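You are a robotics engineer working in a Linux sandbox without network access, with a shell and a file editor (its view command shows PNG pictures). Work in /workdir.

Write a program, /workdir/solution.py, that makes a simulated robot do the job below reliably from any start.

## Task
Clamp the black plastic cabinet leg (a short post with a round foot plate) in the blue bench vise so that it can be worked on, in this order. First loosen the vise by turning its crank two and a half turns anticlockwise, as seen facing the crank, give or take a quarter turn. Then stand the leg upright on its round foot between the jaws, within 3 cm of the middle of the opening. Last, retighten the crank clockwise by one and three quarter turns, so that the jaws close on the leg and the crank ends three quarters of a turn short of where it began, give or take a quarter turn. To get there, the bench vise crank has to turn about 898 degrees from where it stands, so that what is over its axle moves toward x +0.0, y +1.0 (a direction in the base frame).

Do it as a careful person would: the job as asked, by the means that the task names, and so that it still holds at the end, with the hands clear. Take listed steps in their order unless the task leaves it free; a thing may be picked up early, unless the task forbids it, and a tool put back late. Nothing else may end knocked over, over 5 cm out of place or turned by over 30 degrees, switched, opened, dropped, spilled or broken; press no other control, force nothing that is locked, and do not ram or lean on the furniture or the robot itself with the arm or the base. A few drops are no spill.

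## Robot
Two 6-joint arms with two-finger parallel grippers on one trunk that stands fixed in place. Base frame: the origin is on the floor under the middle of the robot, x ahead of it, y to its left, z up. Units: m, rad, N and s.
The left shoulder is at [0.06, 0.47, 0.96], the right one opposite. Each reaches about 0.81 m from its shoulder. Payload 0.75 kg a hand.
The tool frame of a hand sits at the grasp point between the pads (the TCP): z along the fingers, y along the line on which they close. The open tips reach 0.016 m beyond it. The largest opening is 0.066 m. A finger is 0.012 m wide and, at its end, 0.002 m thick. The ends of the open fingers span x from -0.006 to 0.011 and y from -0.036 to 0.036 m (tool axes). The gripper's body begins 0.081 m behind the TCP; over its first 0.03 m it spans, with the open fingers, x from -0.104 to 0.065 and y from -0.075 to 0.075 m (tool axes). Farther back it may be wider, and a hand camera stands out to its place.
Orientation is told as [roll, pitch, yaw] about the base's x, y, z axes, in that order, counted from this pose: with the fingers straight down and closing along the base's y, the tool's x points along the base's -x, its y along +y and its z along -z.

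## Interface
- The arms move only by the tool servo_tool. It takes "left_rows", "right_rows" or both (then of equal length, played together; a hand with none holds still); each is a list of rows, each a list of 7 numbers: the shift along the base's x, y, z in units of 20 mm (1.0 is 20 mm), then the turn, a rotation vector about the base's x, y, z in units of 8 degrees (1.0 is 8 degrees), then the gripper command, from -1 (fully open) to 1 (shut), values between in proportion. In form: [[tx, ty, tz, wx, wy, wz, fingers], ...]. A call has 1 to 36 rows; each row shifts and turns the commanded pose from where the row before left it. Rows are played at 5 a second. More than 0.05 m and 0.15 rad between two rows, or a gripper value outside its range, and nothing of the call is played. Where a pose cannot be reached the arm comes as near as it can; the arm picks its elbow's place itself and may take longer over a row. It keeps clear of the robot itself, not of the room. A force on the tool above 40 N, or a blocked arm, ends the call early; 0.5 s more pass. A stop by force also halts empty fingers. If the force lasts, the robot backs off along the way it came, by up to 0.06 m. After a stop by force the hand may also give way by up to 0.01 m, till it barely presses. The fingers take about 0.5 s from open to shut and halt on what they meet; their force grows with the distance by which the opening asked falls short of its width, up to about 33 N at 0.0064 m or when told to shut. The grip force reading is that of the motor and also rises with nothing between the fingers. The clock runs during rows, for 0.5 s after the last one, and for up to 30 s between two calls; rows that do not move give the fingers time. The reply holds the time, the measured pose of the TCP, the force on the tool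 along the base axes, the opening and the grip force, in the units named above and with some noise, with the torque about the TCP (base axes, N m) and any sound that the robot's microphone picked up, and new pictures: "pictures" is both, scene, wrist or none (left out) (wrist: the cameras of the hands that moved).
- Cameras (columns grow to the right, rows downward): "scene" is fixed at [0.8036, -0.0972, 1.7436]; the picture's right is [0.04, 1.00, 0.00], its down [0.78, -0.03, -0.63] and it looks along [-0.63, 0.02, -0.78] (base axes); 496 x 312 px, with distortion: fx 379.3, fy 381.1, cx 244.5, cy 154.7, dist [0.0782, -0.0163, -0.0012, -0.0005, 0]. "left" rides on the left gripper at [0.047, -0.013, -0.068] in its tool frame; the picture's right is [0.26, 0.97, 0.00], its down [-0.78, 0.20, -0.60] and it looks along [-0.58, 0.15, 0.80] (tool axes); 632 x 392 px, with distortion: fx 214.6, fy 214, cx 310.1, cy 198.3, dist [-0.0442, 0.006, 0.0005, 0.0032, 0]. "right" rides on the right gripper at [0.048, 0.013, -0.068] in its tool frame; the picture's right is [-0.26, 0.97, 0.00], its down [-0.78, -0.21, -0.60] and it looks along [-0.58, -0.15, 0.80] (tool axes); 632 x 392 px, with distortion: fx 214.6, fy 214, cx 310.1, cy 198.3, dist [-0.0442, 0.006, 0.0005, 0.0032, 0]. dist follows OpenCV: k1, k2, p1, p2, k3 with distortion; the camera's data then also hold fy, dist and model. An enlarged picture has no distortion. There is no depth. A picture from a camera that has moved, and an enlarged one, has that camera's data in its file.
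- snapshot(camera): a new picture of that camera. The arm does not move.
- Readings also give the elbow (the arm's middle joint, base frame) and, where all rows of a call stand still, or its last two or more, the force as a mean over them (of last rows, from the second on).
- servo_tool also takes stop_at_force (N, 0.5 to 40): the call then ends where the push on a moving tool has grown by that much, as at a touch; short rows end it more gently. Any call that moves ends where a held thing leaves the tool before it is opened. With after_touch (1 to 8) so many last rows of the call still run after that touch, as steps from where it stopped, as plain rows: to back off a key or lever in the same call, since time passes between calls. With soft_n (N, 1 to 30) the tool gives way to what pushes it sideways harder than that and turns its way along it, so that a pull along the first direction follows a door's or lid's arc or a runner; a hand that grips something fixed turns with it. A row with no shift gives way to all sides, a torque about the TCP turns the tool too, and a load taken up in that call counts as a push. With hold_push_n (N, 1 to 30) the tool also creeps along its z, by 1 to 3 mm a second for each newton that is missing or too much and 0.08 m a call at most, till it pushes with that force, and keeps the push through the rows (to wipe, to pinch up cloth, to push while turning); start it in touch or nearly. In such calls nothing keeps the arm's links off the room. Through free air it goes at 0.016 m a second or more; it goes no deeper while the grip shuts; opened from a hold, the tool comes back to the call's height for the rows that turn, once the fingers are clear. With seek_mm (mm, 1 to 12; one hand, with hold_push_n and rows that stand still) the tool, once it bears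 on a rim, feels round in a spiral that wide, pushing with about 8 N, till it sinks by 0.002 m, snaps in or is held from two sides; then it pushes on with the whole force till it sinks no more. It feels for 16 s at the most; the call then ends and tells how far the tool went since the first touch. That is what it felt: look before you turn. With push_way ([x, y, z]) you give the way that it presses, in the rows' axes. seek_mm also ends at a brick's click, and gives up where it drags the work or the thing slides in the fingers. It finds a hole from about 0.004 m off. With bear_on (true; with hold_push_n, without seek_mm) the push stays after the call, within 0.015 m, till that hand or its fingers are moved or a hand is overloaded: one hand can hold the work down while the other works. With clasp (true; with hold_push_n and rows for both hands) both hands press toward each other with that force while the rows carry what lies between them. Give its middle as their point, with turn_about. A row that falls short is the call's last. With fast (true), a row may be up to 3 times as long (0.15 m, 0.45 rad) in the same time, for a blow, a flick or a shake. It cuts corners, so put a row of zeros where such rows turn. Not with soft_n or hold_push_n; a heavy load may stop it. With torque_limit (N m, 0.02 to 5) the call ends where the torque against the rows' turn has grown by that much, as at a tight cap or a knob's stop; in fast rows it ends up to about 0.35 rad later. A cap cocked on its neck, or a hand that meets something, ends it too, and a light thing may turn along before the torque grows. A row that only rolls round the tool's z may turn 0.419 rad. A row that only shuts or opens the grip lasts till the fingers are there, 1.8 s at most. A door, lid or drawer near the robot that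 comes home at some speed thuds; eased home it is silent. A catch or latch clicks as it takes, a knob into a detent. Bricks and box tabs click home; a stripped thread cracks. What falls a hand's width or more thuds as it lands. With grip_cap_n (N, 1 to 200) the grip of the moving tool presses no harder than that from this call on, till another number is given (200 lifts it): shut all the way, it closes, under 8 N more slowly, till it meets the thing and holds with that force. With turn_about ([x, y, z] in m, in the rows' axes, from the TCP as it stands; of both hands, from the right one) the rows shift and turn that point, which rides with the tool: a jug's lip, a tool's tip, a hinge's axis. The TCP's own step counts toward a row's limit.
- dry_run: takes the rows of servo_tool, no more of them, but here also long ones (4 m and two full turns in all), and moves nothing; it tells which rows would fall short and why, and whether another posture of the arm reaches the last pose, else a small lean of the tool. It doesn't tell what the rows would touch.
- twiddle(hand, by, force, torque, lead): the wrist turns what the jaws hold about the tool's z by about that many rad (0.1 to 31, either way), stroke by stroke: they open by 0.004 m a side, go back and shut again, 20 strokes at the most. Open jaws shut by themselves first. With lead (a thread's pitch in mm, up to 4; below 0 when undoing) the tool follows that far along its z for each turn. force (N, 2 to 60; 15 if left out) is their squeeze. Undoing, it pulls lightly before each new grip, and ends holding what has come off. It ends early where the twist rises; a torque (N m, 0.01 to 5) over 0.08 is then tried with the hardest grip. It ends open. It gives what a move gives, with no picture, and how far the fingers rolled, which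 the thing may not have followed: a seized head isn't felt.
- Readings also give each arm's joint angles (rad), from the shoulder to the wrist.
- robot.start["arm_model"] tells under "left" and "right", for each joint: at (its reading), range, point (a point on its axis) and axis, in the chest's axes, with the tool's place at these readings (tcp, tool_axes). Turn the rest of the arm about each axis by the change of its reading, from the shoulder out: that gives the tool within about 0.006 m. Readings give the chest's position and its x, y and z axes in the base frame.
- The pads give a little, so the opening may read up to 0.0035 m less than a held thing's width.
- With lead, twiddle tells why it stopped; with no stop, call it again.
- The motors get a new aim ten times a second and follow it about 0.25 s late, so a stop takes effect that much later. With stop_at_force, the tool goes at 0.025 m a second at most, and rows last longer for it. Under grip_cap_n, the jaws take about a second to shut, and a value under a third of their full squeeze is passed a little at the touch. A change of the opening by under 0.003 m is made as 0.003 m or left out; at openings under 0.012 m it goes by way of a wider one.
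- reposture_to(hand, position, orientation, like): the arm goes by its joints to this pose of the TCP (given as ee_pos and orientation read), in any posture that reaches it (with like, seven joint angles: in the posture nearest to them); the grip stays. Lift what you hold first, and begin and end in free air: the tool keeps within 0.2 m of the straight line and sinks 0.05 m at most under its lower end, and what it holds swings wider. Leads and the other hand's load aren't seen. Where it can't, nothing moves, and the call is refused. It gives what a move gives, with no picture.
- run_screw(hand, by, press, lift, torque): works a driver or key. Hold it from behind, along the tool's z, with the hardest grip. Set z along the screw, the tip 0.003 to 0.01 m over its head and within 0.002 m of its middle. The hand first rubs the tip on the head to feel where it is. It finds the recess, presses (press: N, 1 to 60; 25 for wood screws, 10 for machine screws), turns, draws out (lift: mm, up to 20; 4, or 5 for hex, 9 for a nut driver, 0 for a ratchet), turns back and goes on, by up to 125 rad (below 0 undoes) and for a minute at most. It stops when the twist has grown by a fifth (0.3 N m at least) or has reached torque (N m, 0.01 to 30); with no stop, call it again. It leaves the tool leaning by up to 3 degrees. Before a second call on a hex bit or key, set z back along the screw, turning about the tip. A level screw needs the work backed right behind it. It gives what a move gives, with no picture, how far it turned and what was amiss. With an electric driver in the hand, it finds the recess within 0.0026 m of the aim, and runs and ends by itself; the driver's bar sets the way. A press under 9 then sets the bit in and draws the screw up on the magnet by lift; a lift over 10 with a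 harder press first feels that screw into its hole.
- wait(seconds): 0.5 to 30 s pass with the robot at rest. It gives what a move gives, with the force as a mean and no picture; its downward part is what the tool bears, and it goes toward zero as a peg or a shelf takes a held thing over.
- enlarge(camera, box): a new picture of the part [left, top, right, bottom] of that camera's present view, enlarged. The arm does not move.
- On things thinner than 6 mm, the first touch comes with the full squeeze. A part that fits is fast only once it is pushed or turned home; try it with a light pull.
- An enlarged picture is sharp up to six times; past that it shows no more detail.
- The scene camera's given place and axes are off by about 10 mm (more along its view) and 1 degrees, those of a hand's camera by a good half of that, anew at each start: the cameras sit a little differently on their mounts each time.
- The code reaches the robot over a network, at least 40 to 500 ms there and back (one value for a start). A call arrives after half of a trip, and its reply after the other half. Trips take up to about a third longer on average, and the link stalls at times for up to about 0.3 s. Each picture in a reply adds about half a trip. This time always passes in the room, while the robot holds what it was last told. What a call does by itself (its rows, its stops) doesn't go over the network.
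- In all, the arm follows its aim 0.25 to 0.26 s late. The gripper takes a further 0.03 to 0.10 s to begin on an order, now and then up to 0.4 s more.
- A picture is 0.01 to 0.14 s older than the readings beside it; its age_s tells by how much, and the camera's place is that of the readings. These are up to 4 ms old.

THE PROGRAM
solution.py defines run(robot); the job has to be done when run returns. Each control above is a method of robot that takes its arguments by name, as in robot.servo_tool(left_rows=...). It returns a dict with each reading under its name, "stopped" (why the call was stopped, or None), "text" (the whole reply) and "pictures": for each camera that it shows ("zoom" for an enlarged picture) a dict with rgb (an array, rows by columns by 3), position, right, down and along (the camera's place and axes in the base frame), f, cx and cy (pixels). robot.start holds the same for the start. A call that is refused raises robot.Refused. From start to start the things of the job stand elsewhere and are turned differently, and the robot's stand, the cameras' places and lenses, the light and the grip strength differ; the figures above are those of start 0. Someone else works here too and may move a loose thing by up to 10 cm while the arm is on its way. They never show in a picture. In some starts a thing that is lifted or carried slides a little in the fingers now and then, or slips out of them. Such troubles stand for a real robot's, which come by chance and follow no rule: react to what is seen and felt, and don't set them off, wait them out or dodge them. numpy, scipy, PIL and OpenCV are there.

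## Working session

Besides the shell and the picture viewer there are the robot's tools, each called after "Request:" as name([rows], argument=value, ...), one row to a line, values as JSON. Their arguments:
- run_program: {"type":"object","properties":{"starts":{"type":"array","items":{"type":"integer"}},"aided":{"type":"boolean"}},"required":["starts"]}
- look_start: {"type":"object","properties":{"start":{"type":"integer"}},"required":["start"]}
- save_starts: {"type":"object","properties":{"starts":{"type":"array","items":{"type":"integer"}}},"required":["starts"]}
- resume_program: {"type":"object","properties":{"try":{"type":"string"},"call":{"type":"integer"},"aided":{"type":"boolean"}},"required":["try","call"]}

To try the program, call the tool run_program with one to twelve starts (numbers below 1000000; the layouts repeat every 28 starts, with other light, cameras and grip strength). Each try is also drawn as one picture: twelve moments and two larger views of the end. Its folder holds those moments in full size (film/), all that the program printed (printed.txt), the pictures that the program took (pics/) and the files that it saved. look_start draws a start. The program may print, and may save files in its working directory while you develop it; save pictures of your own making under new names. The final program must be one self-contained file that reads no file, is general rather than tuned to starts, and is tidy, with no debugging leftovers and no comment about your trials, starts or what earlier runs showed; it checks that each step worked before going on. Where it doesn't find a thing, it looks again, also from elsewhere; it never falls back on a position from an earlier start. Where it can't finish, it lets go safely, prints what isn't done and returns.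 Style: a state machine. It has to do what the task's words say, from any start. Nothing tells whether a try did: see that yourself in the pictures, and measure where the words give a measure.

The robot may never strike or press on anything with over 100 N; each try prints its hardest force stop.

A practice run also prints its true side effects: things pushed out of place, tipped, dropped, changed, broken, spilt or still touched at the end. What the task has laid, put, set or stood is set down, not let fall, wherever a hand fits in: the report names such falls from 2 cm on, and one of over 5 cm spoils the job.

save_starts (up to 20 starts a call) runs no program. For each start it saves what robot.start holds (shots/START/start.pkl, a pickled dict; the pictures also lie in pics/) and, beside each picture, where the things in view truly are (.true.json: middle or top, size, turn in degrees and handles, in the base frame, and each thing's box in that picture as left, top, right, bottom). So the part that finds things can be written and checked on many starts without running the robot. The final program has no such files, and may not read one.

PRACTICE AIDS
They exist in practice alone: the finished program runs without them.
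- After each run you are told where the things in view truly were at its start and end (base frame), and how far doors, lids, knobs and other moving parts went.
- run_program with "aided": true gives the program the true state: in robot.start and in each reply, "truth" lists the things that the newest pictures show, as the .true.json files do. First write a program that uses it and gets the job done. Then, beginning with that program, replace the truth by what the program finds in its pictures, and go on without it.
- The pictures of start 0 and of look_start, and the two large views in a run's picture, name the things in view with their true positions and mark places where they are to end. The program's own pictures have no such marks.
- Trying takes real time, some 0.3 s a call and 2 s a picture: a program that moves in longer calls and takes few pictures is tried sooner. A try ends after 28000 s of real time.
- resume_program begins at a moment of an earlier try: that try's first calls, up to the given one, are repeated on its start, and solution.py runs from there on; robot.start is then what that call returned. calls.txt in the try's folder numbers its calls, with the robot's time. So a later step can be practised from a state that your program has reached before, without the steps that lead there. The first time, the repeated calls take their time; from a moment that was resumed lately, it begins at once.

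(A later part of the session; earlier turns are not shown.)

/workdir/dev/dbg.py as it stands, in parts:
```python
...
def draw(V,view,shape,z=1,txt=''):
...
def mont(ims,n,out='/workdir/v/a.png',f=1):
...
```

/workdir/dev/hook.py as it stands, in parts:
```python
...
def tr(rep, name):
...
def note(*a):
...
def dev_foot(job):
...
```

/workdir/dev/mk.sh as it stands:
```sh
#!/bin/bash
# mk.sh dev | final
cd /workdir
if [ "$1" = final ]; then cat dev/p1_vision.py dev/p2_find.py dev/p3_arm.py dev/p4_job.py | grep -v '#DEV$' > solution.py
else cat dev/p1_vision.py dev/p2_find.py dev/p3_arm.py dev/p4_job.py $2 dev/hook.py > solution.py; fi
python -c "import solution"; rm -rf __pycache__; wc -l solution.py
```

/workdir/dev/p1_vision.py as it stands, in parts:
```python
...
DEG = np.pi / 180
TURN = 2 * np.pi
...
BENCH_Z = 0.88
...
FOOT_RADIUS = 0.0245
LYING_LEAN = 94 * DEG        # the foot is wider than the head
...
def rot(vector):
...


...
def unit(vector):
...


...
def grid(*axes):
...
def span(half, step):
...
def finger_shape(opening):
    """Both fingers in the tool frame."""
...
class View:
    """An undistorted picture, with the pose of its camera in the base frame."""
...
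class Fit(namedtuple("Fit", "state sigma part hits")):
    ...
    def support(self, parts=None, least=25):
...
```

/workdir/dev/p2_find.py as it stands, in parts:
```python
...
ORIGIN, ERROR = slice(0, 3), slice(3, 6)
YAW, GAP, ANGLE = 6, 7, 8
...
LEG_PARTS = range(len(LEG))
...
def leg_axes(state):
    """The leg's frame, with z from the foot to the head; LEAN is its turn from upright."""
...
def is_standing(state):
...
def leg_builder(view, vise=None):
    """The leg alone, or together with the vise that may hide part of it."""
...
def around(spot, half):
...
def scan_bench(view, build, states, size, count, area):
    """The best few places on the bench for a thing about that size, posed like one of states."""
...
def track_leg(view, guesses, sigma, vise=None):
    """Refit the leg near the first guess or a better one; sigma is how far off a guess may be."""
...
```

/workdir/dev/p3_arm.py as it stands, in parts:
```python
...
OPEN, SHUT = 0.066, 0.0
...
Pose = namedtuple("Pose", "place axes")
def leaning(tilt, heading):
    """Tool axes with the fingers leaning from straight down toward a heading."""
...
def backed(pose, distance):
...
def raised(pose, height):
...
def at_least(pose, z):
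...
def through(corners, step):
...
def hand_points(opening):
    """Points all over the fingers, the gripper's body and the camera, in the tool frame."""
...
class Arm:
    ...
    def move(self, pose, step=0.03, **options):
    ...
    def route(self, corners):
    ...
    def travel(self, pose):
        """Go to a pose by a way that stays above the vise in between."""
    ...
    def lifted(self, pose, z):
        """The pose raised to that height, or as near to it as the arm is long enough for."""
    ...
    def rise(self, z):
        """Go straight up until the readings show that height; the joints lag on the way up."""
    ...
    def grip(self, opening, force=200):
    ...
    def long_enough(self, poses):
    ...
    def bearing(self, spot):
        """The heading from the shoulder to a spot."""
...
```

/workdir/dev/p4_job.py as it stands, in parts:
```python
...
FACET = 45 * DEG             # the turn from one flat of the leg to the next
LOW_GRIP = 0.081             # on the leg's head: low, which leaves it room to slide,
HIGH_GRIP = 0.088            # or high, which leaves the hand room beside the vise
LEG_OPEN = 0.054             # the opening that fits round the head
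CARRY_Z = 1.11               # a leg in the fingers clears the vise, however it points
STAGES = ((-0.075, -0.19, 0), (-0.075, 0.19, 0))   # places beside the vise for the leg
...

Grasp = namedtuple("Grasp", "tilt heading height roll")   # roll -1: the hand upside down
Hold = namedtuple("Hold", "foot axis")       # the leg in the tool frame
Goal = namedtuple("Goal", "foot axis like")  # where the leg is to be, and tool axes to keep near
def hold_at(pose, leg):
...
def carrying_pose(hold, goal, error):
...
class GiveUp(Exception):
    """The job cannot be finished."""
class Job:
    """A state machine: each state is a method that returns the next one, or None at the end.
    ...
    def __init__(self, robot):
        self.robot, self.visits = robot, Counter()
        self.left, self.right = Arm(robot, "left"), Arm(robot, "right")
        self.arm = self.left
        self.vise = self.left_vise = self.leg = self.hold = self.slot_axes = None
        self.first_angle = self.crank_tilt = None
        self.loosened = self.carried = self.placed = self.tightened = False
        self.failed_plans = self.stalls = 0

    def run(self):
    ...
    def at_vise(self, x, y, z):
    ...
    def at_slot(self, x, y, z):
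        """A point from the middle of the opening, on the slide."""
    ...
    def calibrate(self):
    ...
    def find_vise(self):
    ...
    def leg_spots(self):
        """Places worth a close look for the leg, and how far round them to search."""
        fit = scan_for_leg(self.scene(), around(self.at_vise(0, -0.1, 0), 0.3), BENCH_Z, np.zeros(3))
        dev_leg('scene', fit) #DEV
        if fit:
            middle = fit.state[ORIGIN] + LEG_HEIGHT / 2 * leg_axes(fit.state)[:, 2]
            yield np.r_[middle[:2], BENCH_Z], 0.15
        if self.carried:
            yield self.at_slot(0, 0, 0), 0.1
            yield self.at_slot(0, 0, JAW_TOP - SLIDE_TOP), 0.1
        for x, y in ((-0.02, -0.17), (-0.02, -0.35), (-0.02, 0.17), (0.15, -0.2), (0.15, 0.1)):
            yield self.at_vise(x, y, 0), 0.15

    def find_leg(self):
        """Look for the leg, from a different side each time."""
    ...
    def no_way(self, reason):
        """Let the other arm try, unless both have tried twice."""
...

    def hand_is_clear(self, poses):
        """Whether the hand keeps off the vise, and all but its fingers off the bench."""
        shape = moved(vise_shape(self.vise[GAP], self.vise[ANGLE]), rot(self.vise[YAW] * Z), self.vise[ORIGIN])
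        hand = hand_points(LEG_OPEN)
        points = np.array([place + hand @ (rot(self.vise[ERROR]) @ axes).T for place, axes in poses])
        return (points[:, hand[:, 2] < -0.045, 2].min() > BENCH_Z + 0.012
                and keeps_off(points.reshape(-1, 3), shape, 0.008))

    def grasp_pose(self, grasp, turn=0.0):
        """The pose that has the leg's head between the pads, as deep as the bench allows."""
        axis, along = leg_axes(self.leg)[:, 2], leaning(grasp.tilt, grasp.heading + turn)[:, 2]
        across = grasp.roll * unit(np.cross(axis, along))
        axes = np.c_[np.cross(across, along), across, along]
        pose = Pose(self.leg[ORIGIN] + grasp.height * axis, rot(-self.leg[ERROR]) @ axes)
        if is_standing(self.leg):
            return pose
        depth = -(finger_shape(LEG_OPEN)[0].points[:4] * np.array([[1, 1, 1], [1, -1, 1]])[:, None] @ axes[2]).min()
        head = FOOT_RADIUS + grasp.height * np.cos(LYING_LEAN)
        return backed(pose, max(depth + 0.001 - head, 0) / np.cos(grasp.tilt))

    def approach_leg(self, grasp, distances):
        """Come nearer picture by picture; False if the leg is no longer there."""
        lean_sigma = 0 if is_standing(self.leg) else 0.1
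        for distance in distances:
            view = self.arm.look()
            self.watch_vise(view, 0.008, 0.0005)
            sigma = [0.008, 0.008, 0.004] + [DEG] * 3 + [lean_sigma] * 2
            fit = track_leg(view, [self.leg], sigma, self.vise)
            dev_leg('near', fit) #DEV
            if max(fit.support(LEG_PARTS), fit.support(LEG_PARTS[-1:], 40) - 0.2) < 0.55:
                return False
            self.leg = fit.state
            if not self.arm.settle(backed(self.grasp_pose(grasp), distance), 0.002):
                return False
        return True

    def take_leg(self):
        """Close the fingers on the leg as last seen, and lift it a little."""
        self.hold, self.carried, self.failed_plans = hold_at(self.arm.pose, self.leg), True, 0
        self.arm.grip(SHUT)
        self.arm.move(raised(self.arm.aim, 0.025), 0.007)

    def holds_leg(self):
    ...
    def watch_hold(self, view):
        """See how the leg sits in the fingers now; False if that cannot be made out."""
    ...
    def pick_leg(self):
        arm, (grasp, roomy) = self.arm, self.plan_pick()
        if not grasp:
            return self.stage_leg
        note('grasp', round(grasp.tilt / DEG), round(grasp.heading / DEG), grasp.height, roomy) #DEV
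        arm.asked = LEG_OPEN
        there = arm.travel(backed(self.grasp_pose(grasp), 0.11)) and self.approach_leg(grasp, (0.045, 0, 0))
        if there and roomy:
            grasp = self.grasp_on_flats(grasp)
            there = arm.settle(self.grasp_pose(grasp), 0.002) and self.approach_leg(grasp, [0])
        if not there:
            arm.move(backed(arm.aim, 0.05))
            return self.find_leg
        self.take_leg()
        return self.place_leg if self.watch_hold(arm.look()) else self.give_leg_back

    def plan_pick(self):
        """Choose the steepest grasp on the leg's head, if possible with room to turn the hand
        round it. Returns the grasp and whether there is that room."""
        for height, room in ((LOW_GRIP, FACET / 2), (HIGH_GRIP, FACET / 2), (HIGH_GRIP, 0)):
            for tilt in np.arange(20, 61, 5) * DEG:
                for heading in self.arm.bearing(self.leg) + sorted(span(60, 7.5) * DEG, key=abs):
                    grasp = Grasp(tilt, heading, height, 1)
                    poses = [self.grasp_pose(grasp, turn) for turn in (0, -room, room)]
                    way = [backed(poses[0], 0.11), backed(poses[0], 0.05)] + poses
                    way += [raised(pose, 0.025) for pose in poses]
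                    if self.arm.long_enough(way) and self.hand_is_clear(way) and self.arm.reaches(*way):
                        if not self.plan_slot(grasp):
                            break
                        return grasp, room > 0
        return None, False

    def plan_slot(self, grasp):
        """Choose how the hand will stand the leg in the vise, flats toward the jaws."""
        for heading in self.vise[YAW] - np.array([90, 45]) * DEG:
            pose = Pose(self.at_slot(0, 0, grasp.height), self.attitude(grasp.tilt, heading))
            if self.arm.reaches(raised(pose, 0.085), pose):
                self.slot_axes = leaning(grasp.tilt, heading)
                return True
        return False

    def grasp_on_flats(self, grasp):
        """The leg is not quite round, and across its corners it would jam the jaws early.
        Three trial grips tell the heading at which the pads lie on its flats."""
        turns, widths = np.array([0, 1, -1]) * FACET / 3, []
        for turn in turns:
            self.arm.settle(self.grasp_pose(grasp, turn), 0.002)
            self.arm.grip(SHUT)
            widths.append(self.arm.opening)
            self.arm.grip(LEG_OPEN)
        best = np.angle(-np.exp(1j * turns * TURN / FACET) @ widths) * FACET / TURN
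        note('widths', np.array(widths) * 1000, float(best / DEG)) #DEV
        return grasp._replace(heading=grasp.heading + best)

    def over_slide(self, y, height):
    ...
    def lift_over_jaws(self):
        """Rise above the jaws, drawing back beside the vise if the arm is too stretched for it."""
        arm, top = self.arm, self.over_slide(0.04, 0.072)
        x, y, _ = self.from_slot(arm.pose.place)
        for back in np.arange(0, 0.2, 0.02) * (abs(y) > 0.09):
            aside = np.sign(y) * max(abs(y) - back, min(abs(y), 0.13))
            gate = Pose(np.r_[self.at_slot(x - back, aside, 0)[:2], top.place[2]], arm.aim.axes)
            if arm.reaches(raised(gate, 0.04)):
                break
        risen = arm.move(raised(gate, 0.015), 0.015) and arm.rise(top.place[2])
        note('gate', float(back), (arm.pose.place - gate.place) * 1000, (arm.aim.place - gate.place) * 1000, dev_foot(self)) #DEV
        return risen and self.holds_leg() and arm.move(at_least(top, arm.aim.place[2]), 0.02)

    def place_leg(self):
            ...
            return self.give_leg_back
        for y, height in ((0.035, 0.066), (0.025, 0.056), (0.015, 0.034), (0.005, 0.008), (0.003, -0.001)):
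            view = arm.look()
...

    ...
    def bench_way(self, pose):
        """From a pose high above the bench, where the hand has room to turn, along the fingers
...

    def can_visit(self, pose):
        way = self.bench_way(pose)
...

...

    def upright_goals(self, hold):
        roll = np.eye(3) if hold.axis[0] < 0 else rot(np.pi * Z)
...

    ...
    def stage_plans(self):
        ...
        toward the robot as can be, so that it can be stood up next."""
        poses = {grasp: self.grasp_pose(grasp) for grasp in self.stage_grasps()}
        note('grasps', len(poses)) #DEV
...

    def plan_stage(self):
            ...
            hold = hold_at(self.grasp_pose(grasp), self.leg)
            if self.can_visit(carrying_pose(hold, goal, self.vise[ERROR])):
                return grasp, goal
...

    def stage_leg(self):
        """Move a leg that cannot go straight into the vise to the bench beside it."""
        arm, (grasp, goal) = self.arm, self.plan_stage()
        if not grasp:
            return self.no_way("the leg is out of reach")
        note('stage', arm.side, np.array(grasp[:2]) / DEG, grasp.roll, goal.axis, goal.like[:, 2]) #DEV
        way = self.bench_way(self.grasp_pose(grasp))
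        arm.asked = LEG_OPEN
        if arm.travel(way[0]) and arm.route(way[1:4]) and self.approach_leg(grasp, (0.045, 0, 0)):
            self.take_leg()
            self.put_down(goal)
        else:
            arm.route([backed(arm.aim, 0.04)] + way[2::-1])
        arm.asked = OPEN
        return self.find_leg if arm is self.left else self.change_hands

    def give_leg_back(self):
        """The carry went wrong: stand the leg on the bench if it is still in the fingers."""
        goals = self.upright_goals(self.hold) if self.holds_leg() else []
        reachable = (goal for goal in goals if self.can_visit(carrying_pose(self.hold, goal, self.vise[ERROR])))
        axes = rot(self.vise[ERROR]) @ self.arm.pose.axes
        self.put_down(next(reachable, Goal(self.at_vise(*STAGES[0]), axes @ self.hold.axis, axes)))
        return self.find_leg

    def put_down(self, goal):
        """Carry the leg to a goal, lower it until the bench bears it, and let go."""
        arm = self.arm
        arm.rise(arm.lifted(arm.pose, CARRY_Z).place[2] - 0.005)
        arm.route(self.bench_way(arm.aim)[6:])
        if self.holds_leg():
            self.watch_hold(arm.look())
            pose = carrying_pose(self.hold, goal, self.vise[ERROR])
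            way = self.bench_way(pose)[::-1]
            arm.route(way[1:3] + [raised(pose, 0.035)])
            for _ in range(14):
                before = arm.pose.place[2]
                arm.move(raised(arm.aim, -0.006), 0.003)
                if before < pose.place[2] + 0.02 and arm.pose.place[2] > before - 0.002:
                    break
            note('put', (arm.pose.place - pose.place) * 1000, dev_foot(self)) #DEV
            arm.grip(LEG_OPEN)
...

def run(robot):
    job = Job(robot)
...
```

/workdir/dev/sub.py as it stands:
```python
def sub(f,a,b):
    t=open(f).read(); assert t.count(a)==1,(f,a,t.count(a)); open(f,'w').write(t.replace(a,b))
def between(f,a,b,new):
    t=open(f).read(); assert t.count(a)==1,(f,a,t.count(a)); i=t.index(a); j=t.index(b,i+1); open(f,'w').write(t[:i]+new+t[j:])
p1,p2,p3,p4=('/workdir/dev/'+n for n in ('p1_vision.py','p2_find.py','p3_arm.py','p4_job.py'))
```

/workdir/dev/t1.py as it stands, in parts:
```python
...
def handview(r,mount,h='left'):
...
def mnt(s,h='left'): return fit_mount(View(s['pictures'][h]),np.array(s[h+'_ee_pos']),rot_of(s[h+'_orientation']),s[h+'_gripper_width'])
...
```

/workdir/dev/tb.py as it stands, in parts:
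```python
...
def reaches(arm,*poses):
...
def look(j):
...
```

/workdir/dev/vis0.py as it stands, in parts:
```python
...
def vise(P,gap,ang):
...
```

```bash
cd /workdir/dev; export OMP_NUM_THREADS=1 OPENBLAS_NUM_THREADS=1; python3 - <<'E'
from sub import *
between(p4,'LOW_GRIP = ','CARRY_Z','')
between(p4,'Grasp = namedtuple','Hold = ','''Grip = namedtuple("Grip", "height opening slant")       # slant: fingers to the leg's axis, at least
LOW_ON_HEAD = Grip(0.081, 0.054, 20 * DEG)              # leaves the leg room to slide
HIGH_ON_HEAD = Grip(0.088, 0.054, 20 * DEG)             # leaves the hand room beside the vise
ON_POST = Grip(0.046, 0.036, 60 * DEG)                  # takes a lying leg from the side
Grasp = namedtuple("Grasp", "grip tilt heading roll")   # roll -1: the hand upside down
''')
sub(p4,'''    def hand_is_clear(self, poses):''','''    def hand_is_clear(self, poses, grip):''')
sub(p4,'hand_points(LEG_OPEN)','hand_points(grip.opening)')
between(p4,'''    def grasp_pose(self, grasp, turn=0.0):''','''    def approach_leg''','''    def grasp_pose(self, grasp, turn=0.0):
        """The pose that has the leg between the pads, as deep as the bench allows."""
        axis, along = leg_axes(self.leg)[:, 2], leaning(grasp.tilt, grasp.heading + turn)[:, 2]
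        across = grasp.roll * unit(np.cross(axis, along))
        axes = np.c_[np.cross(across, along), across, along]
        pose = Pose(self.leg[ORIGIN] + grasp.grip.height * axis, rot(-self.leg[ERROR]) @ axes)
        if is_standing(self.leg):
            return pose
        depth = -min((points @ axes[2]).min() for _, points in finger_shape(grasp.grip.opening))
        room = FOOT_RADIUS + grasp.grip.height * np.cos(LYING_LEAN)
        return backed(pose, max(depth + 0.001 - room, 0) / np.cos(grasp.tilt))

''')
sub(p4,'''        for height, room in ((LOW_GRIP, FACET / 2), (HIGH_GRIP, FACET / 2), (HIGH_GRIP, 0)):''','''        for grip, room in ((LOW_ON_HEAD, FACET / 2), (HIGH_ON_HEAD, FACET / 2), (HIGH_ON_HEAD, 0)):''')
sub(p4,'Grasp(tilt, heading, height, 1)','Grasp(grip, tilt, heading, 1)')
sub(p4,'self.hand_is_clear(way) and','self.hand_is_clear(way, grip) and')
sub(p4,'self.at_slot(0, 0, grasp.height)','self.at_slot(0, 0, grasp.grip.height)')
sub(p4,'grasp.height, roomy) #DEV','grasp.grip.height * 1000, roomy) #DEV')
sub(p4,'''        arm.asked = LEG_OPEN
        there''','''        arm.asked = grasp.grip.opening
        there''')
sub(p4,"            self.arm.grip(LEG_OPEN)\n        best","            self.arm.grip(grasp.grip.opening)\n        best")
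between(p4,'''    def can_visit''','''    def upright_goals''','''    def can_visit(self, pose, grip):
        way = self.bench_way(pose)
        return (self.arm.long_enough(way + [raised(pose, 0.04)])
                and self.hand_is_clear(through(way, 0.03), grip) and self.arm.reaches(*way))

    def stage_grasps(self, grip):
        """The grasps that the arm can make, those first that suit standing the leg up."""
        axis, rated = leg_axes(self.leg)[:, 2], []
        for tilt, turn, roll in grid((10, 20, 30, 38, 46, 54, 62), span(90, 18), (1, -1)):
            grasp = Grasp(grip, tilt * DEG, self.arm.bearing(self.leg) + turn * DEG, roll)
            pose = self.grasp_pose(grasp)
            shallow = np.linalg.norm(pose.place - self.leg[ORIGIN] - grip.height * axis)
            slant = np.arccos(-axis @ pose.axes[:, 2])
            if shallow < 0.009 and grip.slant < slant < np.pi - grip.slant and self.can_visit(pose, grip):
                rated.append((abs(slant - 50 * DEG) + 2 * abs(pose.axes[2, 1]) + 0.002 * abs(turn), grasp))
        return [grasp for _, grasp in sorted(rated)]

''')
sub(p4,'''        poses = {grasp: self.grasp_pose(grasp) for grasp in self.stage_grasps()}''','''        poses = {grasp: self.grasp_pose(grasp) for grip in (LOW_ON_HEAD, ON_POST) for grasp in self.stage_grasps(grip)}''')
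sub(p4,'''            if self.can_visit(carrying_pose(hold, goal, self.vise[ERROR])):''','''            if self.can_visit(carrying_pose(hold, goal, self.vise[ERROR]), grasp.grip):''')
E
cd ..; timeout 570 python3 dev/tb2.py l 4 > /tmp/a & timeout 570 python3 dev/tb2.py l 25 > /tmp/b; wait; cat /tmp/a /tmp/b
```

```text
(0.58, 0.2)
 -0.07 -0.16 lL+   rlL+  lL+   lL+   lL+   L+    L+    L+    lL+   lL+   lL+   lL+  
  0.00 -0.17 -     -     llL+  llL+  lL+   rL+   L+    R+    R+    lL+   llL+  rlL+ 
 -0.05 -0.27 lL+   lL+   lL+   lL+   L+    L+    lL+   lL+   lL+   llL+  R+    rlL+ 
  0.03 -0.25 rlL+  -     -     rL+   rL+   rL+   R+    R+    R+    R+    rlL+  rlL+ 
 -0.04  0.16 lL+   L+    L+    L+    L+    L+    L+    L+    lL+   lL+   lL+   lL+  
112 [5926]
(0.53, 0.2)
 -0.07 -0.16 lL+   lL+   lL+   lL+   lL+   L+    L+    L+    L+    lL+   lL+   lL+  
  0.00 -0.17 lL+   rlL+  lL+   lL+   lL+   rL+   L+    L+    lL+   lL+   lL+   rlL+ 
 -0.05 -0.27 lL+   lL+   lL+   L+    L+    L+    L+    lL+   lL+   lL+   R+    lL+  
  0.03 -0.25 rlL+  lL+   lL+   rL+   rL+   L+    R+    R+    llL+  R+    R+    rlL+ 
 -0.04  0.16 L+    L+    L+    L+    L+    L+    L+    L+    lL+   lL+   lL+   lL+  
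127 [6487]
(0.58, 0.25)
 -0.07 -0.16 lL+   lL+   lL+   lL+   L+    L+    L+    L+    L+    lL+   lL+   lL+  
  0.00 -0.17 llL+  llL+  lL+   lL+   lL+   -     L+    L+    lL+   lL+   lL+   -    
 -0.05 -0.27 lL+   lL+   lL+   L+    L+    L+    L+    lL+   lL+   lL+   R+    lL+  
  0.03 -0.25 -     llL+  lL+   rL+   L+    L+    -     R+    llL+  llL+  rlL+  rlL+ 
 -0.04  0.16 lL+   lL+   L+    L+    L+    L+    L+    L+    lL+   lL+   lL+   lL+  
128 [6261]
```

```bash
cd /workdir/dev; export OMP_NUM_THREADS=1 OPENBLAS_NUM_THREADS=1; python3 - <<'E'
from sub import *
between(p4,'''    def stage_leg(self):''','''def run(robot)''','''    def stage_leg(self):
        """Move a leg that cannot go straight into the vise to the bench beside it."""
        arm, (grasp, goal) = self.arm, self.plan_stage()
        if not grasp:
            return self.no_way("the leg is out of reach")
        note('stage', arm.side, grasp.grip.height * 1000, np.array(grasp[1:3]) / DEG, grasp.roll, goal.foot * 1000, goal.axis, goal.like[:, 2]) #DEV
        way = self.bench_way(self.grasp_pose(grasp))
        arm.asked = grasp.grip.opening
        if arm.travel(way[0]) and arm.route(way[1:4]) and self.approach_leg(grasp, (0.035, 0, 0)):
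            self.take_leg(grasp)
            self.put_down(goal)
        else:
            arm.route([backed(arm.aim, 0.04)] + way[2::-1])
        return self.find_leg if arm is self.left else self.change_hands

    def give_leg_back(self):
        """The carry went wrong: stand the leg on the bench if it is still in the fingers."""
        if not self.holds_leg():
            self.put_down(None)
            return self.check_leg
        goals = (goal for goal in self.upright_goals(self.hold)
                 if self.can_visit(carrying_pose(self.hold, goal, self.vise[ERROR]), self.grip))
        axes = rot(self.vise[ERROR]) @ self.arm.pose.axes
        self.put_down(next(goals, Goal(self.at_vise(*STAGES[0]), axes @ self.hold.axis, axes)))
        return self.find_leg

    def put_down(self, goal):
        """Carry the leg to a goal, lower it until the bench bears it, and let go."""
        arm, self.last_spot = self.arm, self.arm.pose.place
        arm.rise(arm.lifted(arm.pose, CARRY_Z).place[2] - 0.005)
        arm.route(self.bench_way(arm.aim)[6:])
        if self.holds_leg():
            self.watch_hold(arm.look())
            pose = carrying_pose(self.hold, goal, self.vise[ERROR])
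            way = self.bench_way(pose)[::-1]
            arm.route(way[:3] + [raised(pose, 0.035)])
            for _ in range(14):
                before = arm.pose.place[2]
                arm.move(raised(arm.aim, -0.006), 0.003)
                if before < pose.place[2] + 0.02 and arm.pose.place[2] > before - 0.002:
                    break
            note('put', (arm.pose.place - pose.place) * 1000, dev_foot(self)) #DEV
            self.last_spot = arm.pose.place
            arm.grip(self.grip.opening)
            arm.route([raised(arm.aim, 0.008)] + way[4:])
        arm.grip(OPEN)
        self.hold = None


''')
sub(p4,'''    def take_leg(self):''','''    def take_leg(self, grasp):''')
sub(p4,"self.hold, self.carried, self.failed_plans = hold_at(self.arm.pose, self.leg), True, 0","self.hold, self.grip, self.failed_plans = hold_at(self.arm.pose, self.leg), grasp.grip, 0")
sub(p4,"        self.take_leg()\n        return self.place_leg","        self.take_leg(grasp)\n        return self.place_leg")
sub(p4,"        arm.grip(LEG_OPEN)\n        self.hold = None\n","        arm.grip(self.grip.opening)\n        self.hold, self.last_spot = None, arm.pose.place\n")
sub(p4,'''        if self.carried:
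            yield self.at_slot(0, 0, 0), 0.1
''','''        if self.last_spot is not None:
            yield np.r_[self.last_spot[:2], BENCH_Z], 0.2
            yield self.at_slot(0, 0, 0), 0.1
''')
between(p4,'''        self.vise = self.left_vise''','''        self.failed_plans = self.stalls''','''        self.vise = self.left_vise = self.first_angle = self.crank_tilt = None
        self.leg = self.last_spot = self.grip = self.hold = self.slot_axes = None
        self.loosened = self.placed = self.tightened = False
''')
sub(p4,"self.over_slide(0.04, 0.072)","self.over_slide(0.015, 0.072)")
sub(p4,"((0.035, 0.066), (0.025, 0.056), (0.015, 0.034), (0.005, 0.008), (0.003, -0.001))","((0.012, 0.066), (0.01, 0.056), (0.008, 0.034), (0.004, 0.008), (0.002, -0.001))")
E
grep -n "LEG_OPEN\|carried\|STAGE\b" p4_job.py
cat > x4.py <<'E'

def _exp(self):
    rng=np.random.default_rng(int(self.robot.start['pictures']['scene']['rgb'].sum()))
    self.calibrate(); self.find_vise(); self.vise[ANGLE]=-138*DEG; self.find_leg()
    arm=self.arm
    grasp,_=self.plan_pick(); arm.asked=grasp.grip.opening
    arm.travel(backed(self.grasp_pose(grasp), 0.11)); self.approach_leg(grasp,(0.045,0,0)); self.take_leg(grasp)
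    for _ in range(60):
        a=rng.uniform(0,TURN); d=np.array([np.cos(a),np.sin(a),0])
        p=Pose(np.r_[self.at_vise(rng.uniform(-0.06,0.02),rng.uniform(-0.26,-0.17),0)[:2],0.885+0.081]+0.04*d, rot(38*DEG*np.cross(Z,d))@arm.aim.axes)
        if self.hand_is_clear([p],grasp.grip) and arm.reaches(raised(p,0.02),p): break
    arm.move(raised(p,0.02)); arm.move(p,0.005); arm.grip(OPEN); arm.move(at_least(backed(arm.aim,0.02),1.05)); self.hold=None; self.last_spot=p.place
    note('MARK laid', a/DEG)
    state=self.find_leg
    while state:
        self.visits[state]+=1; note('STATE',state.__name__)
        if self.visits[state]>8: raise GiveUp('many')
        if state==self.pick_leg and self.plan_pick()[0]:
            note('MARK ok'); print('ok'); return
        state=state()
Job.run=_exp
E
./mk.sh dev dev/x4.py
```

```text
1447 solution.py
```

Request:
run_program(starts=[102,104,105,118,112,114], aided=true)

```text
start 102: the program ran to its end; ended at 325 s after 122 calls; force stops 0; side effects: leveller on the floor; picture: runs/026_start102/film.png
truly, at the start (base frame, m): bench vise crank middle [0.363, 0.172, 0.899], turned to 3378.0 degrees (shut 0.0, open 4200.0); cabinet leg middle [0.561, -0.023, 0.927], turned -24.0 degrees; bench vise throat top [0.53, 0.2, 0.94], turned -90.0 degrees; bench vise jaw middle [0.506, 0.2, 0.953], slid to 0.0563 (shut 0.0, open 0.07); staple gun lever middle [0.542, -0.375, 1.006], turned to -0.0 degrees (shut 0.0, open 19.0); staple gun middle [0.54, -0.39, 0.932], turned -98.0 degrees
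truly, at the end (base frame, m): bench vise crank middle [0.363, 0.172, 0.899], turned to 3378.0 degrees (shut 0.0, open 4200.0); cabinet leg middle [0.253, 0.075, 0.047], turned -37.0 degrees; bench vise throat top [0.53, 0.2, 0.94], turned -90.0 degrees; bench vise jaw middle [0.506, 0.2, 0.953], slid to 0.0563 (shut 0.0, open 0.07); staple gun lever middle [0.542, -0.375, 1.006], turned to -0.0 degrees (shut 0.0, open 19.0); staple gun middle [0.54, -0.39, 0.932], turned -98.0 degrees; hinge borer feed lever middle [0.698, 0.555, 1.224], turned to -0.0 degrees (shut 0.0, open 60.0)
truly, parts that move: bench vise crank turns from 0 (shut) to 4200 (open) degrees: 3378 at the start, 3378 to 3378 on the way, 3378 at the end; bench vise jaw slides from 0 (shut) to 70 (open) mm: 56.3 at the start, 56.3 to 56.3 on the way, 56.3 at the end; staple gun lever turns from 0 (shut) to 19 (open) degrees: -0 at the start, -0 to -0 on the way, -0 at the end; hinge borer quill slides from 0 (shut) to 60 (open) mm: -0 at the start, -0 to -0 on the way, -0 at the end; laser measure switch slides from 0 (shut) to 14 (open) mm: 0 at the start, 0 to 0 on the way, 0 at the end; laser measure measure key slides from 0 (shut) to 3 (open) mm: -0 at the start, -0 to -0 on the way, -0 at the end; line laser switch slides from 0 (shut) to 14 (open) mm: -0 at the start, -0 to -0 on the way, -0 at the end; stud finder switch slides from 0 (shut) to 14 (open) mm: 0 at the start, 0 to 0 on the way, 0 at the end
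Not done: loosening the vise, standing the leg in it, retightening it (the leg is nowhere to be seen).

start 104: the program ran to its end; ended at 346 s after 293 calls; force stops 0; side effects: none; picture: runs/026_start104/film.png
truly, at the start (base frame, m): bench vise crank middle [0.313, 0.172, 0.899], turned to 3378.0 degrees (shut 0.0, open 4200.0); cabinet leg middle [0.475, -0.042, 0.927], turned -117.0 degrees; bench vise throat top [0.48, 0.2, 0.94], turned -90.0 degrees; staple gun lever middle [0.492, -0.375, 1.006], turned to -0.0 degrees (shut 0.0, open 19.0); bench vise jaw middle [0.456, 0.2, 0.953], slid to 0.0563 (shut 0.0, open 0.07); staple gun middle [0.49, -0.39, 0.932], turned -98.0 degrees
truly, at the end (base frame, m): bench vise crank middle [0.313, 0.172, 0.899], turned to 3378.0 degrees (shut 0.0, open 4200.0); cabinet leg middle [0.465, 0.012, 0.927], turned 6.0 degrees; bench vise throat top [0.48, 0.2, 0.94], turned -90.0 degrees; staple gun lever middle [0.492, -0.375, 1.006], turned to -0.0 degrees (shut 0.0, open 19.0); bench vise jaw middle [0.456, 0.2, 0.953], slid to 0.0563 (shut 0.0, open 0.07); staple gun middle [0.49, -0.39, 0.932], turned -98.0 degrees
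truly, parts that move: bench vise crank turns from 0 (shut) to 4200 (open) degrees: 3378 at the start, 3378 to 3378 on the way, 3378 at the end; staple gun lever turns from 0 (shut) to 19 (open) degrees: -0 at the start, -0 to -0 on the way, -0 at the end; bench vise jaw slides from 0 (shut) to 70 (open) mm: 56.3 at the start, 56.3 to 56.3 on the way, 56.3 at the end; laser measure switch slides from 0 (shut) to 14 (open) mm: 0 at the start, 0 to 0 on the way, 0 at the end; laser measure measure key slides from 0 (shut) to 3 (open) mm: -0 at the start, -0 to -0 on the way, -0 at the end; line laser switch slides from 0 (shut) to 14 (open) mm: -0 at the start, -0 to -0 on the way, -0 at the end; stud finder switch slides from 0 (shut) to 14 (open) mm: 0 at the start, 0 to 0 on the way, 0 at the end; hinge borer feed lever turns from 0 (shut) to 60 (open) degrees: -0 at the start, -0 to -0 on the way, -0 at the end
ok
Done: the leg is clamped upright in the vise.

start 105: the program ran to its end; ended at 214 s after 75 calls; force stops 0; side effects: none; picture: runs/026_start105/film.png
truly, at the start (base frame, m): bench vise crank middle [0.313, 0.222, 0.899], turned to 3378.0 degrees (shut 0.0, open 4200.0); cabinet leg middle [0.472, 0.037, 0.927], turned -115.0 degrees; bench vise throat top [0.48, 0.25, 0.94], turned -90.0 degrees; bench vise jaw middle [0.456, 0.25, 0.953], slid to 0.0563 (shut 0.0, open 0.07); staple gun lever middle [0.492, -0.325, 1.006], turned to -0.0 degrees (shut 0.0, open 19.0); staple gun middle [0.49, -0.34, 0.932], turned -98.0 degrees
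truly, at the end (base frame, m): bench vise crank middle [0.313, 0.222, 0.899], turned to 3378.0 degrees (shut 0.0, open 4200.0); cabinet leg middle [0.484, 0.14, 0.901], turned -82.0 degrees; bench vise throat top [0.48, 0.25, 0.94], turned -90.0 degrees; bench vise jaw middle [0.456, 0.25, 0.953], slid to 0.0563 (shut 0.0, open 0.07); staple gun lever middle [0.492, -0.325, 1.006], turned to -0.0 degrees (shut 0.0, open 19.0); staple gun middle [0.49, -0.34, 0.932], turned -98.0 degrees
truly, parts that move: bench vise crank turns from 0 (shut) to 4200 (open) degrees: 3378 at the start, 3378 to 3378 on the way, 3378 at the end; bench vise jaw slides from 0 (shut) to 70 (open) mm: 56.3 at the start, 56.3 to 56.3 on the way, 56.3 at the end; staple gun lever turns from 0 (shut) to 19 (open) degrees: -0 at the start, -0 to -0 on the way, -0 at the end; laser measure switch slides from 0 (shut) to 14 (open) mm: 0 at the start, 0 to 0 on the way, 0 at the end; laser measure measure key slides from 0 (shut) to 3 (open) mm: -0 at the start, -0 to -0 on the way, -0 at the end; line laser switch slides from 0 (shut) to 14 (open) mm: -0 at the start, -0 to -0 on the way, -0 at the end; stud finder switch slides from 0 (shut) to 14 (open) mm: 0 at the start, 0 to 0 on the way, 0 at the end; hinge borer feed lever turns from 0 (shut) to 60 (open) degrees: -0 at the start, -0 to -0 on the way, -0 at the end
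Not done: loosening the vise, standing the leg in it, retightening it (the leg is nowhere to be seen).

start 118: the program ran to its end; ended at 133 s after 154 calls; force stops 0; side effects: none; picture: runs/026_start118/film.png
truly, at the start (base frame, m): bench vise crank middle [0.213, 0.222, 0.899], turned to 3378.0 degrees (shut 0.0, open 4200.0); cabinet leg middle [0.372, 0.054, 0.927], turned -15.0 degrees; bench vise throat top [0.38, 0.25, 0.94], turned -90.0 degrees; staple gun lever middle [0.392, -0.325, 1.006], turned to -0.0 degrees (shut 0.0, open 19.0); bench vise jaw middle [0.356, 0.25, 0.953], slid to 0.0563 (shut 0.0, open 0.07); staple gun middle [0.39, -0.34, 0.932], turned -98.0 degrees; brad nailer trigger middle [0.52, -0.678, 0.91], slid to -0.0 (shut 0.0, open 0.008); brad nailer middle [0.549, -0.692, 0.91], turned -90.0 degrees; hinge borer feed lever middle [0.548, 0.605, 1.224], turned to -0.0 degrees (shut 0.0, open 60.0); stud finder switch middle [0.613, -0.365, 0.916], slid to 0.0 (shut 0.0, open 0.014); brad box middle [0.64, -0.54, 0.894], turned -100.0 degrees; stud finder middle [0.64, -0.37, 0.896], turned -100.0 degrees
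truly, at the end (base frame, m): bench vise crank middle [0.213, 0.222, 0.899], turned to 3378.0 degrees (shut 0.0, open 4200.0); cabinet leg middle [0.364, 0.067, 0.927], turned 131.0 degrees; bench vise throat top [0.38, 0.25, 0.94], turned -90.0 degrees; staple gun lever middle [0.392, -0.325, 1.006], turned to -0.0 degrees (shut 0.0, open 19.0); bench vise jaw middle [0.356, 0.25, 0.953], slid to 0.0563 (shut 0.0, open 0.07); staple gun middle [0.39, -0.34, 0.932], turned -98.0 degrees; brad nailer trigger middle [0.52, -0.678, 0.91], slid to -0.0 (shut 0.0, open 0.008); brad nailer middle [0.549, -0.692, 0.91], turned -90.0 degrees; stud finder switch middle [0.613, -0.365, 0.916], slid to 0.0 (shut 0.0, open 0.014); brad box middle [0.64, -0.54, 0.894], turned -100.0 degrees; stud finder middle [0.64, -0.37, 0.896], turned -100.0 degrees
truly, parts that move: bench vise crank turns from 0 (shut) to 4200 (open) degrees: 3378 at the start, 3378 to 3378 on the way, 3378 at the end; staple gun lever turns from 0 (shut) to 19 (open) degrees: -0 at the start, -0 to -0 on the way, -0 at the end; bench vise jaw slides from 0 (shut) to 70 (open) mm: 56.3 at the start, 56.3 to 56.3 on the way, 56.3 at the end; brad nailer trigger slides from 0 (shut) to 8 (open) mm: -0 at the start, -0 to -0 on the way, -0 at the end; hinge borer feed lever turns from 0 (shut) to 60 (open) degrees: -0 at the start, -0 to -0 on the way, -0 at the end; stud finder switch slides from 0 (shut) to 14 (open) mm: 0 at the start, 0 to 0 on the way, 0 at the end; laser measure switch slides from 0 (shut) to 14 (open) mm: 0 at the start, 0 to 0 on the way, 0 at the end; laser measure measure key slides from 0 (shut) to 3 (open) mm: -0 at the start, -0 to -0 on the way, -0 at the end
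ok
Done: the leg is clamped upright in the vise.

start 112: the program ran to its end; ended at 342 s after 126 calls; force stops 0; side effects: none; picture: runs/026_start112/film.png
truly, at the start (base frame, m): bench vise crank middle [0.263, 0.172, 0.899], turned to 3378.0 degrees (shut 0.0, open 4200.0); cabinet leg middle [0.425, 0.066, 0.927], turned 96.0 degrees; staple gun lever middle [0.442, -0.375, 1.006], turned to -0.0 degrees (shut 0.0, open 19.0); bench vise jaw middle [0.406, 0.2, 0.953], slid to 0.0563 (shut 0.0, open 0.07); staple gun middle [0.44, -0.39, 0.932], turned -98.0 degrees; hinge borer feed lever middle [0.598, 0.555, 1.224], turned to -0.0 degrees (shut 0.0, open 60.0); stud finder switch middle [0.663, -0.415, 0.916], slid to 0.0 (shut 0.0, open 0.014); hinge borer quill middle [0.68, 0.63, 1.105], slid to -0.0 (shut 0.0, open 0.06)
truly, at the end (base frame, m): bench vise crank middle [0.263, 0.172, 0.899], turned to 3378.0 degrees (shut 0.0, open 4200.0); cabinet leg middle [0.41, 0.01, 0.901], turned 101.0 degrees; staple gun lever middle [0.442, -0.375, 1.006], turned to -0.0 degrees (shut 0.0, open 19.0); bench vise jaw middle [0.406, 0.2, 0.953], slid to 0.0563 (shut 0.0, open 0.07); staple gun middle [0.44, -0.39, 0.932], turned -98.0 degrees; hinge borer feed lever middle [0.598, 0.555, 1.224], turned to -0.0 degrees (shut 0.0, open 60.0); stud finder switch middle [0.663, -0.415, 0.916], slid to 0.0 (shut 0.0, open 0.014); hinge borer quill middle [0.68, 0.63, 1.105], slid to -0.0 (shut 0.0, open 0.06)
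truly, parts that move: bench vise crank turns from 0 (shut) to 4200 (open) degrees: 3378 at the start, 3378 to 3378 on the way, 3378 at the end; staple gun lever turns from 0 (shut) to 19 (open) degrees: -0 at the start, -0 to -0 on the way, -0 at the end; bench vise jaw slides from 0 (shut) to 70 (open) mm: 56.3 at the start, 56.3 to 56.3 on the way, 56.3 at the end; hinge borer feed lever turns from 0 (shut) to 60 (open) degrees: -0 at the start, -0 to -0 on the way, -0 at the end; stud finder switch slides from 0 (shut) to 14 (open) mm: 0 at the start, 0 to 0 on the way, 0 at the end; hinge borer quill slides from 0 (shut) to 60 (open) mm: -0 at the start, -0 to -0 on the way, -0 at the end; laser measure switch slides from 0 (shut) to 14 (open) mm: 0 at the start, 0 to 0 on the way, 0 at the end; laser measure measure key slides from 0 (shut) to 3 (open) mm: -0 at the start, -0 to -0 on the way, -0 at the end
Not done: loosening the vise, standing the leg in it, retightening it (the leg is nowhere to be seen).

start 114: the program ran to its end; ended at 127 s after 94 calls; force stops 0; side effects: none; picture: runs/026_start114/film.png
truly, at the start (base frame, m): bench vise crank middle [0.313, 0.272, 0.899], turned to 3378.0 degrees (shut 0.0, open 4200.0); cabinet leg middle [0.501, 0.109, 0.927], turned 167.0 degrees; bench vise throat top [0.48, 0.3, 0.94], turned -90.0 degrees; bench vise jaw middle [0.456, 0.3, 0.953], slid to 0.0563 (shut 0.0, open 0.07); staple gun lever middle [0.492, -0.275, 1.006], turned to -0.0 degrees (shut 0.0, open 19.0); staple gun middle [0.49, -0.29, 0.932], turned -98.0 degrees; brad nailer trigger middle [0.62, -0.628, 0.91], slid to -0.0 (shut 0.0, open 0.008); brad nailer middle [0.649, -0.642, 0.91], turned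 -90.0 degrees
truly, at the end (base frame, m): bench vise crank middle [0.313, 0.272, 0.899], turned to 3378.0 degrees (shut 0.0, open 4200.0); cabinet leg middle [0.465, 0.093, 0.927], turned 141.0 degrees; bench vise throat top [0.48, 0.3, 0.94], turned -90.0 degrees; bench vise jaw middle [0.456, 0.3, 0.953], slid to 0.0563 (shut 0.0, open 0.07); staple gun lever middle [0.492, -0.275, 1.006], turned to -0.0 degrees (shut 0.0, open 19.0); staple gun middle [0.49, -0.29, 0.932], turned -98.0 degrees; brad nailer trigger middle [0.62, -0.628, 0.91], slid to -0.0 (shut 0.0, open 0.008); brad nailer middle [0.649, -0.642, 0.91], turned -90.0 degrees
truly, parts that move: bench vise crank turns from 0 (shut) to 4200 (open) degrees: 3378 at the start, 3378 to 3378 on the way, 3378 at the end; bench vise jaw slides from 0 (shut) to 70 (open) mm: 56.3 at the start, 56.3 to 56.3 on the way, 56.3 at the end; staple gun lever turns from 0 (shut) to 19 (open) degrees: -0 at the start, -0 to -0 on the way, -0 at the end; brad nailer trigger slides from 0 (shut) to 8 (open) mm: -0 at the start, -0 to -0 on the way, -0 at the end; hinge borer feed lever turns from 0 (shut) to 60 (open) degrees: -0 at the start, -0 to -0 on the way, -0 at the end; laser measure switch slides from 0 (shut) to 14 (open) mm: 0 at the start, 0 to 0 on the way, 0 at the end; laser measure measure key slides from 0 (shut) to 3 (open) mm: -0 at the start, -0 to -0 on the way, -0 at the end; line laser switch slides from 0 (shut) to 14 (open) mm: -0 at the start, -0 to -0 on the way, -0 at the end
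ok
Done: the leg is clamped upright in the vise.
```

```bash
cd /workdir; for s in 102 105 112; do echo == $s; sed -n '/MARK laid/,$p' runs/026_start$s/out.txt | grep -v " vise " | cut -c1-175 | head -32; done
```

```text
== 102
[25] MARK laid 69.27
[25] STATE find_leg
[26]  leg scene None ([0.253, 0.075, 0.047], 0)
[29]  leg scan None None
[32]  leg scan None None
[35]  leg scan None None
[38]  leg scan None None
[41]  leg scan None None
[44]  leg scan None None
[47]  leg scan None None
[50]  leg scan None None
[50] STATE change_hands
[51] STATE calibrate
[51] STATE find_leg
[52]  leg scene None None
[55]  leg scan None None
[58]  leg scan None None
[61]  leg scan None None
[64]  leg scan None None
[67]  leg scan None None
[68]  leg scan None None
[71]  leg scan None None
[72]  leg scan None None
[72] STATE change_hands
[73] STATE find_leg
[74]  leg scene None None
[77]  leg scan None None
[80]  leg scan None None
[83]  leg scan None None
[86]  leg scan None None
[89]  leg scan None None
[92]  leg scan None None
== 105
[28] MARK laid 165.38
[28] STATE find_leg
[29]  leg scene None ([0.484, 0.14, 0.901], 94)
[32]  leg scan None ([0.484, 0.14, 0.901], 94)
[35]  leg scan None ([0.484, 0.14, 0.901], 94)
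[38]  leg scan None ([0.484, 0.14, 0.901], 94)
[41]  leg scan [ 1.4  1.8 -0.4] e [ 1.3 -1.8 -0.2] lean [ 14.7 -93.4] sup 0.83 47 ([0.484, 0.14, 0.901], 94)
[41] STATE stage_leg
[41] grasps 0
[41] STATE change_hands
[42] STATE calibrate
[42] STATE find_leg
[43]  leg scene [21.5 -5.4  2. ] e [-0.  -0.1  0.1] lean [ 15.  -90.6] sup 0.72 36 ([0.484, 0.14, 0.901], 94)
[46]  leg scan [ 1.3  2.3 -0.5] e [3.5 3.2 0.3] lean [ 13.7 -91.8] sup 0.77 70 ([0.484, 0.14, 0.901], 94)
[46] STATE stage_leg
[46] grasps 0
[46] STATE change_hands
[47] STATE find_leg
[48]  leg scene None ([0.484, 0.14, 0.901], 94)
[51]  leg scan [-3.4  4.  -1. ] e [ 1.1 -1.6 -0.2] lean [ 13.7 -92.5] sup 0.79 70 ([0.484, 0.14, 0.901], 94)
[51] STATE stage_leg
[51] grasps 0
[51] STATE change_hands
[52] STATE find_leg
[53]  leg scene None ([0.484, 0.14, 0.901], 94)
[56]  leg scan None ([0.484, 0.14, 0.901], 94)
[59]  leg scan None ([0.484, 0.14, 0.901], 94)
[62]  leg scan None ([0.484, 0.14, 0.901], 94)
[65]  leg scan None ([0.484, 0.14, 0.901], 94)
[68]  leg scan None ([0.484, 0.14, 0.901], 94)
[69]  leg scan None ([0.484, 0.14, 0.901], 94)
[72]  leg scan None ([0.484, 0.14, 0.901], 94)
== 112
[29] MARK laid 202.90
[29] STATE find_leg
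[30]  leg scene None ([0.41, 0.01, 0.901], 94)
[33]  leg scan None ([0.41, 0.01, 0.901], 94)
[36]  leg scan None ([0.41, 0.01, 0.901], 94)
[39]  leg scan None ([0.41, 0.01, 0.901], 94)
[42]  leg scan None ([0.41, 0.01, 0.901], 94)
[45]  leg scan None ([0.41, 0.01, 0.901], 94)
[48]  leg scan None ([0.41, 0.01, 0.901], 94)
[51]  leg scan None ([0.41, 0.01, 0.901], 94)
[54]  leg scan None ([0.41, 0.01, 0.901], 94)
[54] STATE change_hands
[55] STATE calibrate
[55] STATE find_leg
[56]  leg scene None ([0.41, 0.01, 0.901], 94)
[59]  leg scan None ([0.41, 0.01, 0.901], 94)
[62]  leg scan None ([0.41, 0.01, 0.901], 94)
[65]  leg scan None ([0.41, 0.01, 0.901], 94)
[68]  leg scan None ([0.41, 0.01, 0.901], 94)
[71]  leg scan None ([0.41, 0.01, 0.901], 94)
[72]  leg scan None ([0.41, 0.01, 0.901], 94)
[75]  leg scan None ([0.41, 0.01, 0.901], 94)
[76]  leg scan None ([0.41, 0.01, 0.901], 94)
[76] STATE change_hands
[77] STATE find_leg
[78]  leg scene None ([0.41, 0.01, 0.901], 94)
[81]  leg scan None ([0.41, 0.01, 0.901], 94)
[84]  leg scan None ([0.41, 0.01, 0.901], 94)
[87]  leg scan None ([0.41, 0.01, 0.901], 94)
[90]  leg scan None ([0.41, 0.01, 0.901], 94)
[93]  leg scan None ([0.41, 0.01, 0.901], 94)
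[96]  leg scan None ([0.41, 0.01, 0.901], 94)
```

```bash
cd /workdir; export OMP_NUM_THREADS=1 OPENBLAS_NUM_THREADS=1; cat > dev/t14.py <<'E'
from t1 import *
ims=[]
for a in sys.argv[1:]:
    run,i=a.split(':'); i=int(i)
    L=pickle.load(open(f'runs/{run}/log.pkl','rb')); r=L[i]
    side=[k for k in r['pictures']][0]
    v=View(r['pictures']['scene']) if side=='scene' else handview(r,mnt(L[0],side)[0],side)
    c=np.array(tr(r,'cabinet leg')['centre']); t=time.time()
    lying=[np.r_[0,0,0.88+FOOT_RADIUS,0,0,0,LYING_LEAN*np.cos(a),LYING_LEAN*np.sin(a)] for a in np.arange(18)*TURN/18]
    C=scan_bench(v,leg_builder(v),lying,0.06,4,around(c+0.02,0.2)); F=[track_leg(v,[s],[0.006]*3+[DEG]*3+[0.1]*2) for s in C]
    print(a,round(time.time()-t,1),[(round(np.linalg.norm(f.state[:3]+0.0475*leg_axes(f.state)[:,2]-c)*1000),round(float(f.support(LEG_PARTS)),2)) for f in F])
    ims.append(draw(V,v,sum([leg_builder(v)(f.state) for f in F[:2]],[]),1.3 if side!='scene' else 1.6,a))
mont(ims,2)
E
python3 dev/t14.py 026_start112:30 026_start112:33 026_start112:42 026_start112:59 026_start105:32 026_start105:56
```

```text
026_start112:30 3.5 [(19, 0.53), (146, 0.33), (144, 0.41), (14, 0.44)]
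026_start112:33 3.0 [(13, 0.3), (13, 0.5), (10, 0.46), (183, 0.25)]
026_start112:42 2.9 [(13, 0.5), (14, 0.45), (254, 0.39), (274, 0.48)]
026_start112:59 2.8 [(8, 0.49), (9, 0.85), (200, 0.36), (330, 0.2)]
026_start105:32 2.7 [(241, 0.44), (276, 0.43), (247, 0.28), (11, 0.9)]
026_start105:56 3.9 [(25, 0.43), (25, 0.45), (50, 0.41), (159, 0.36)]
```

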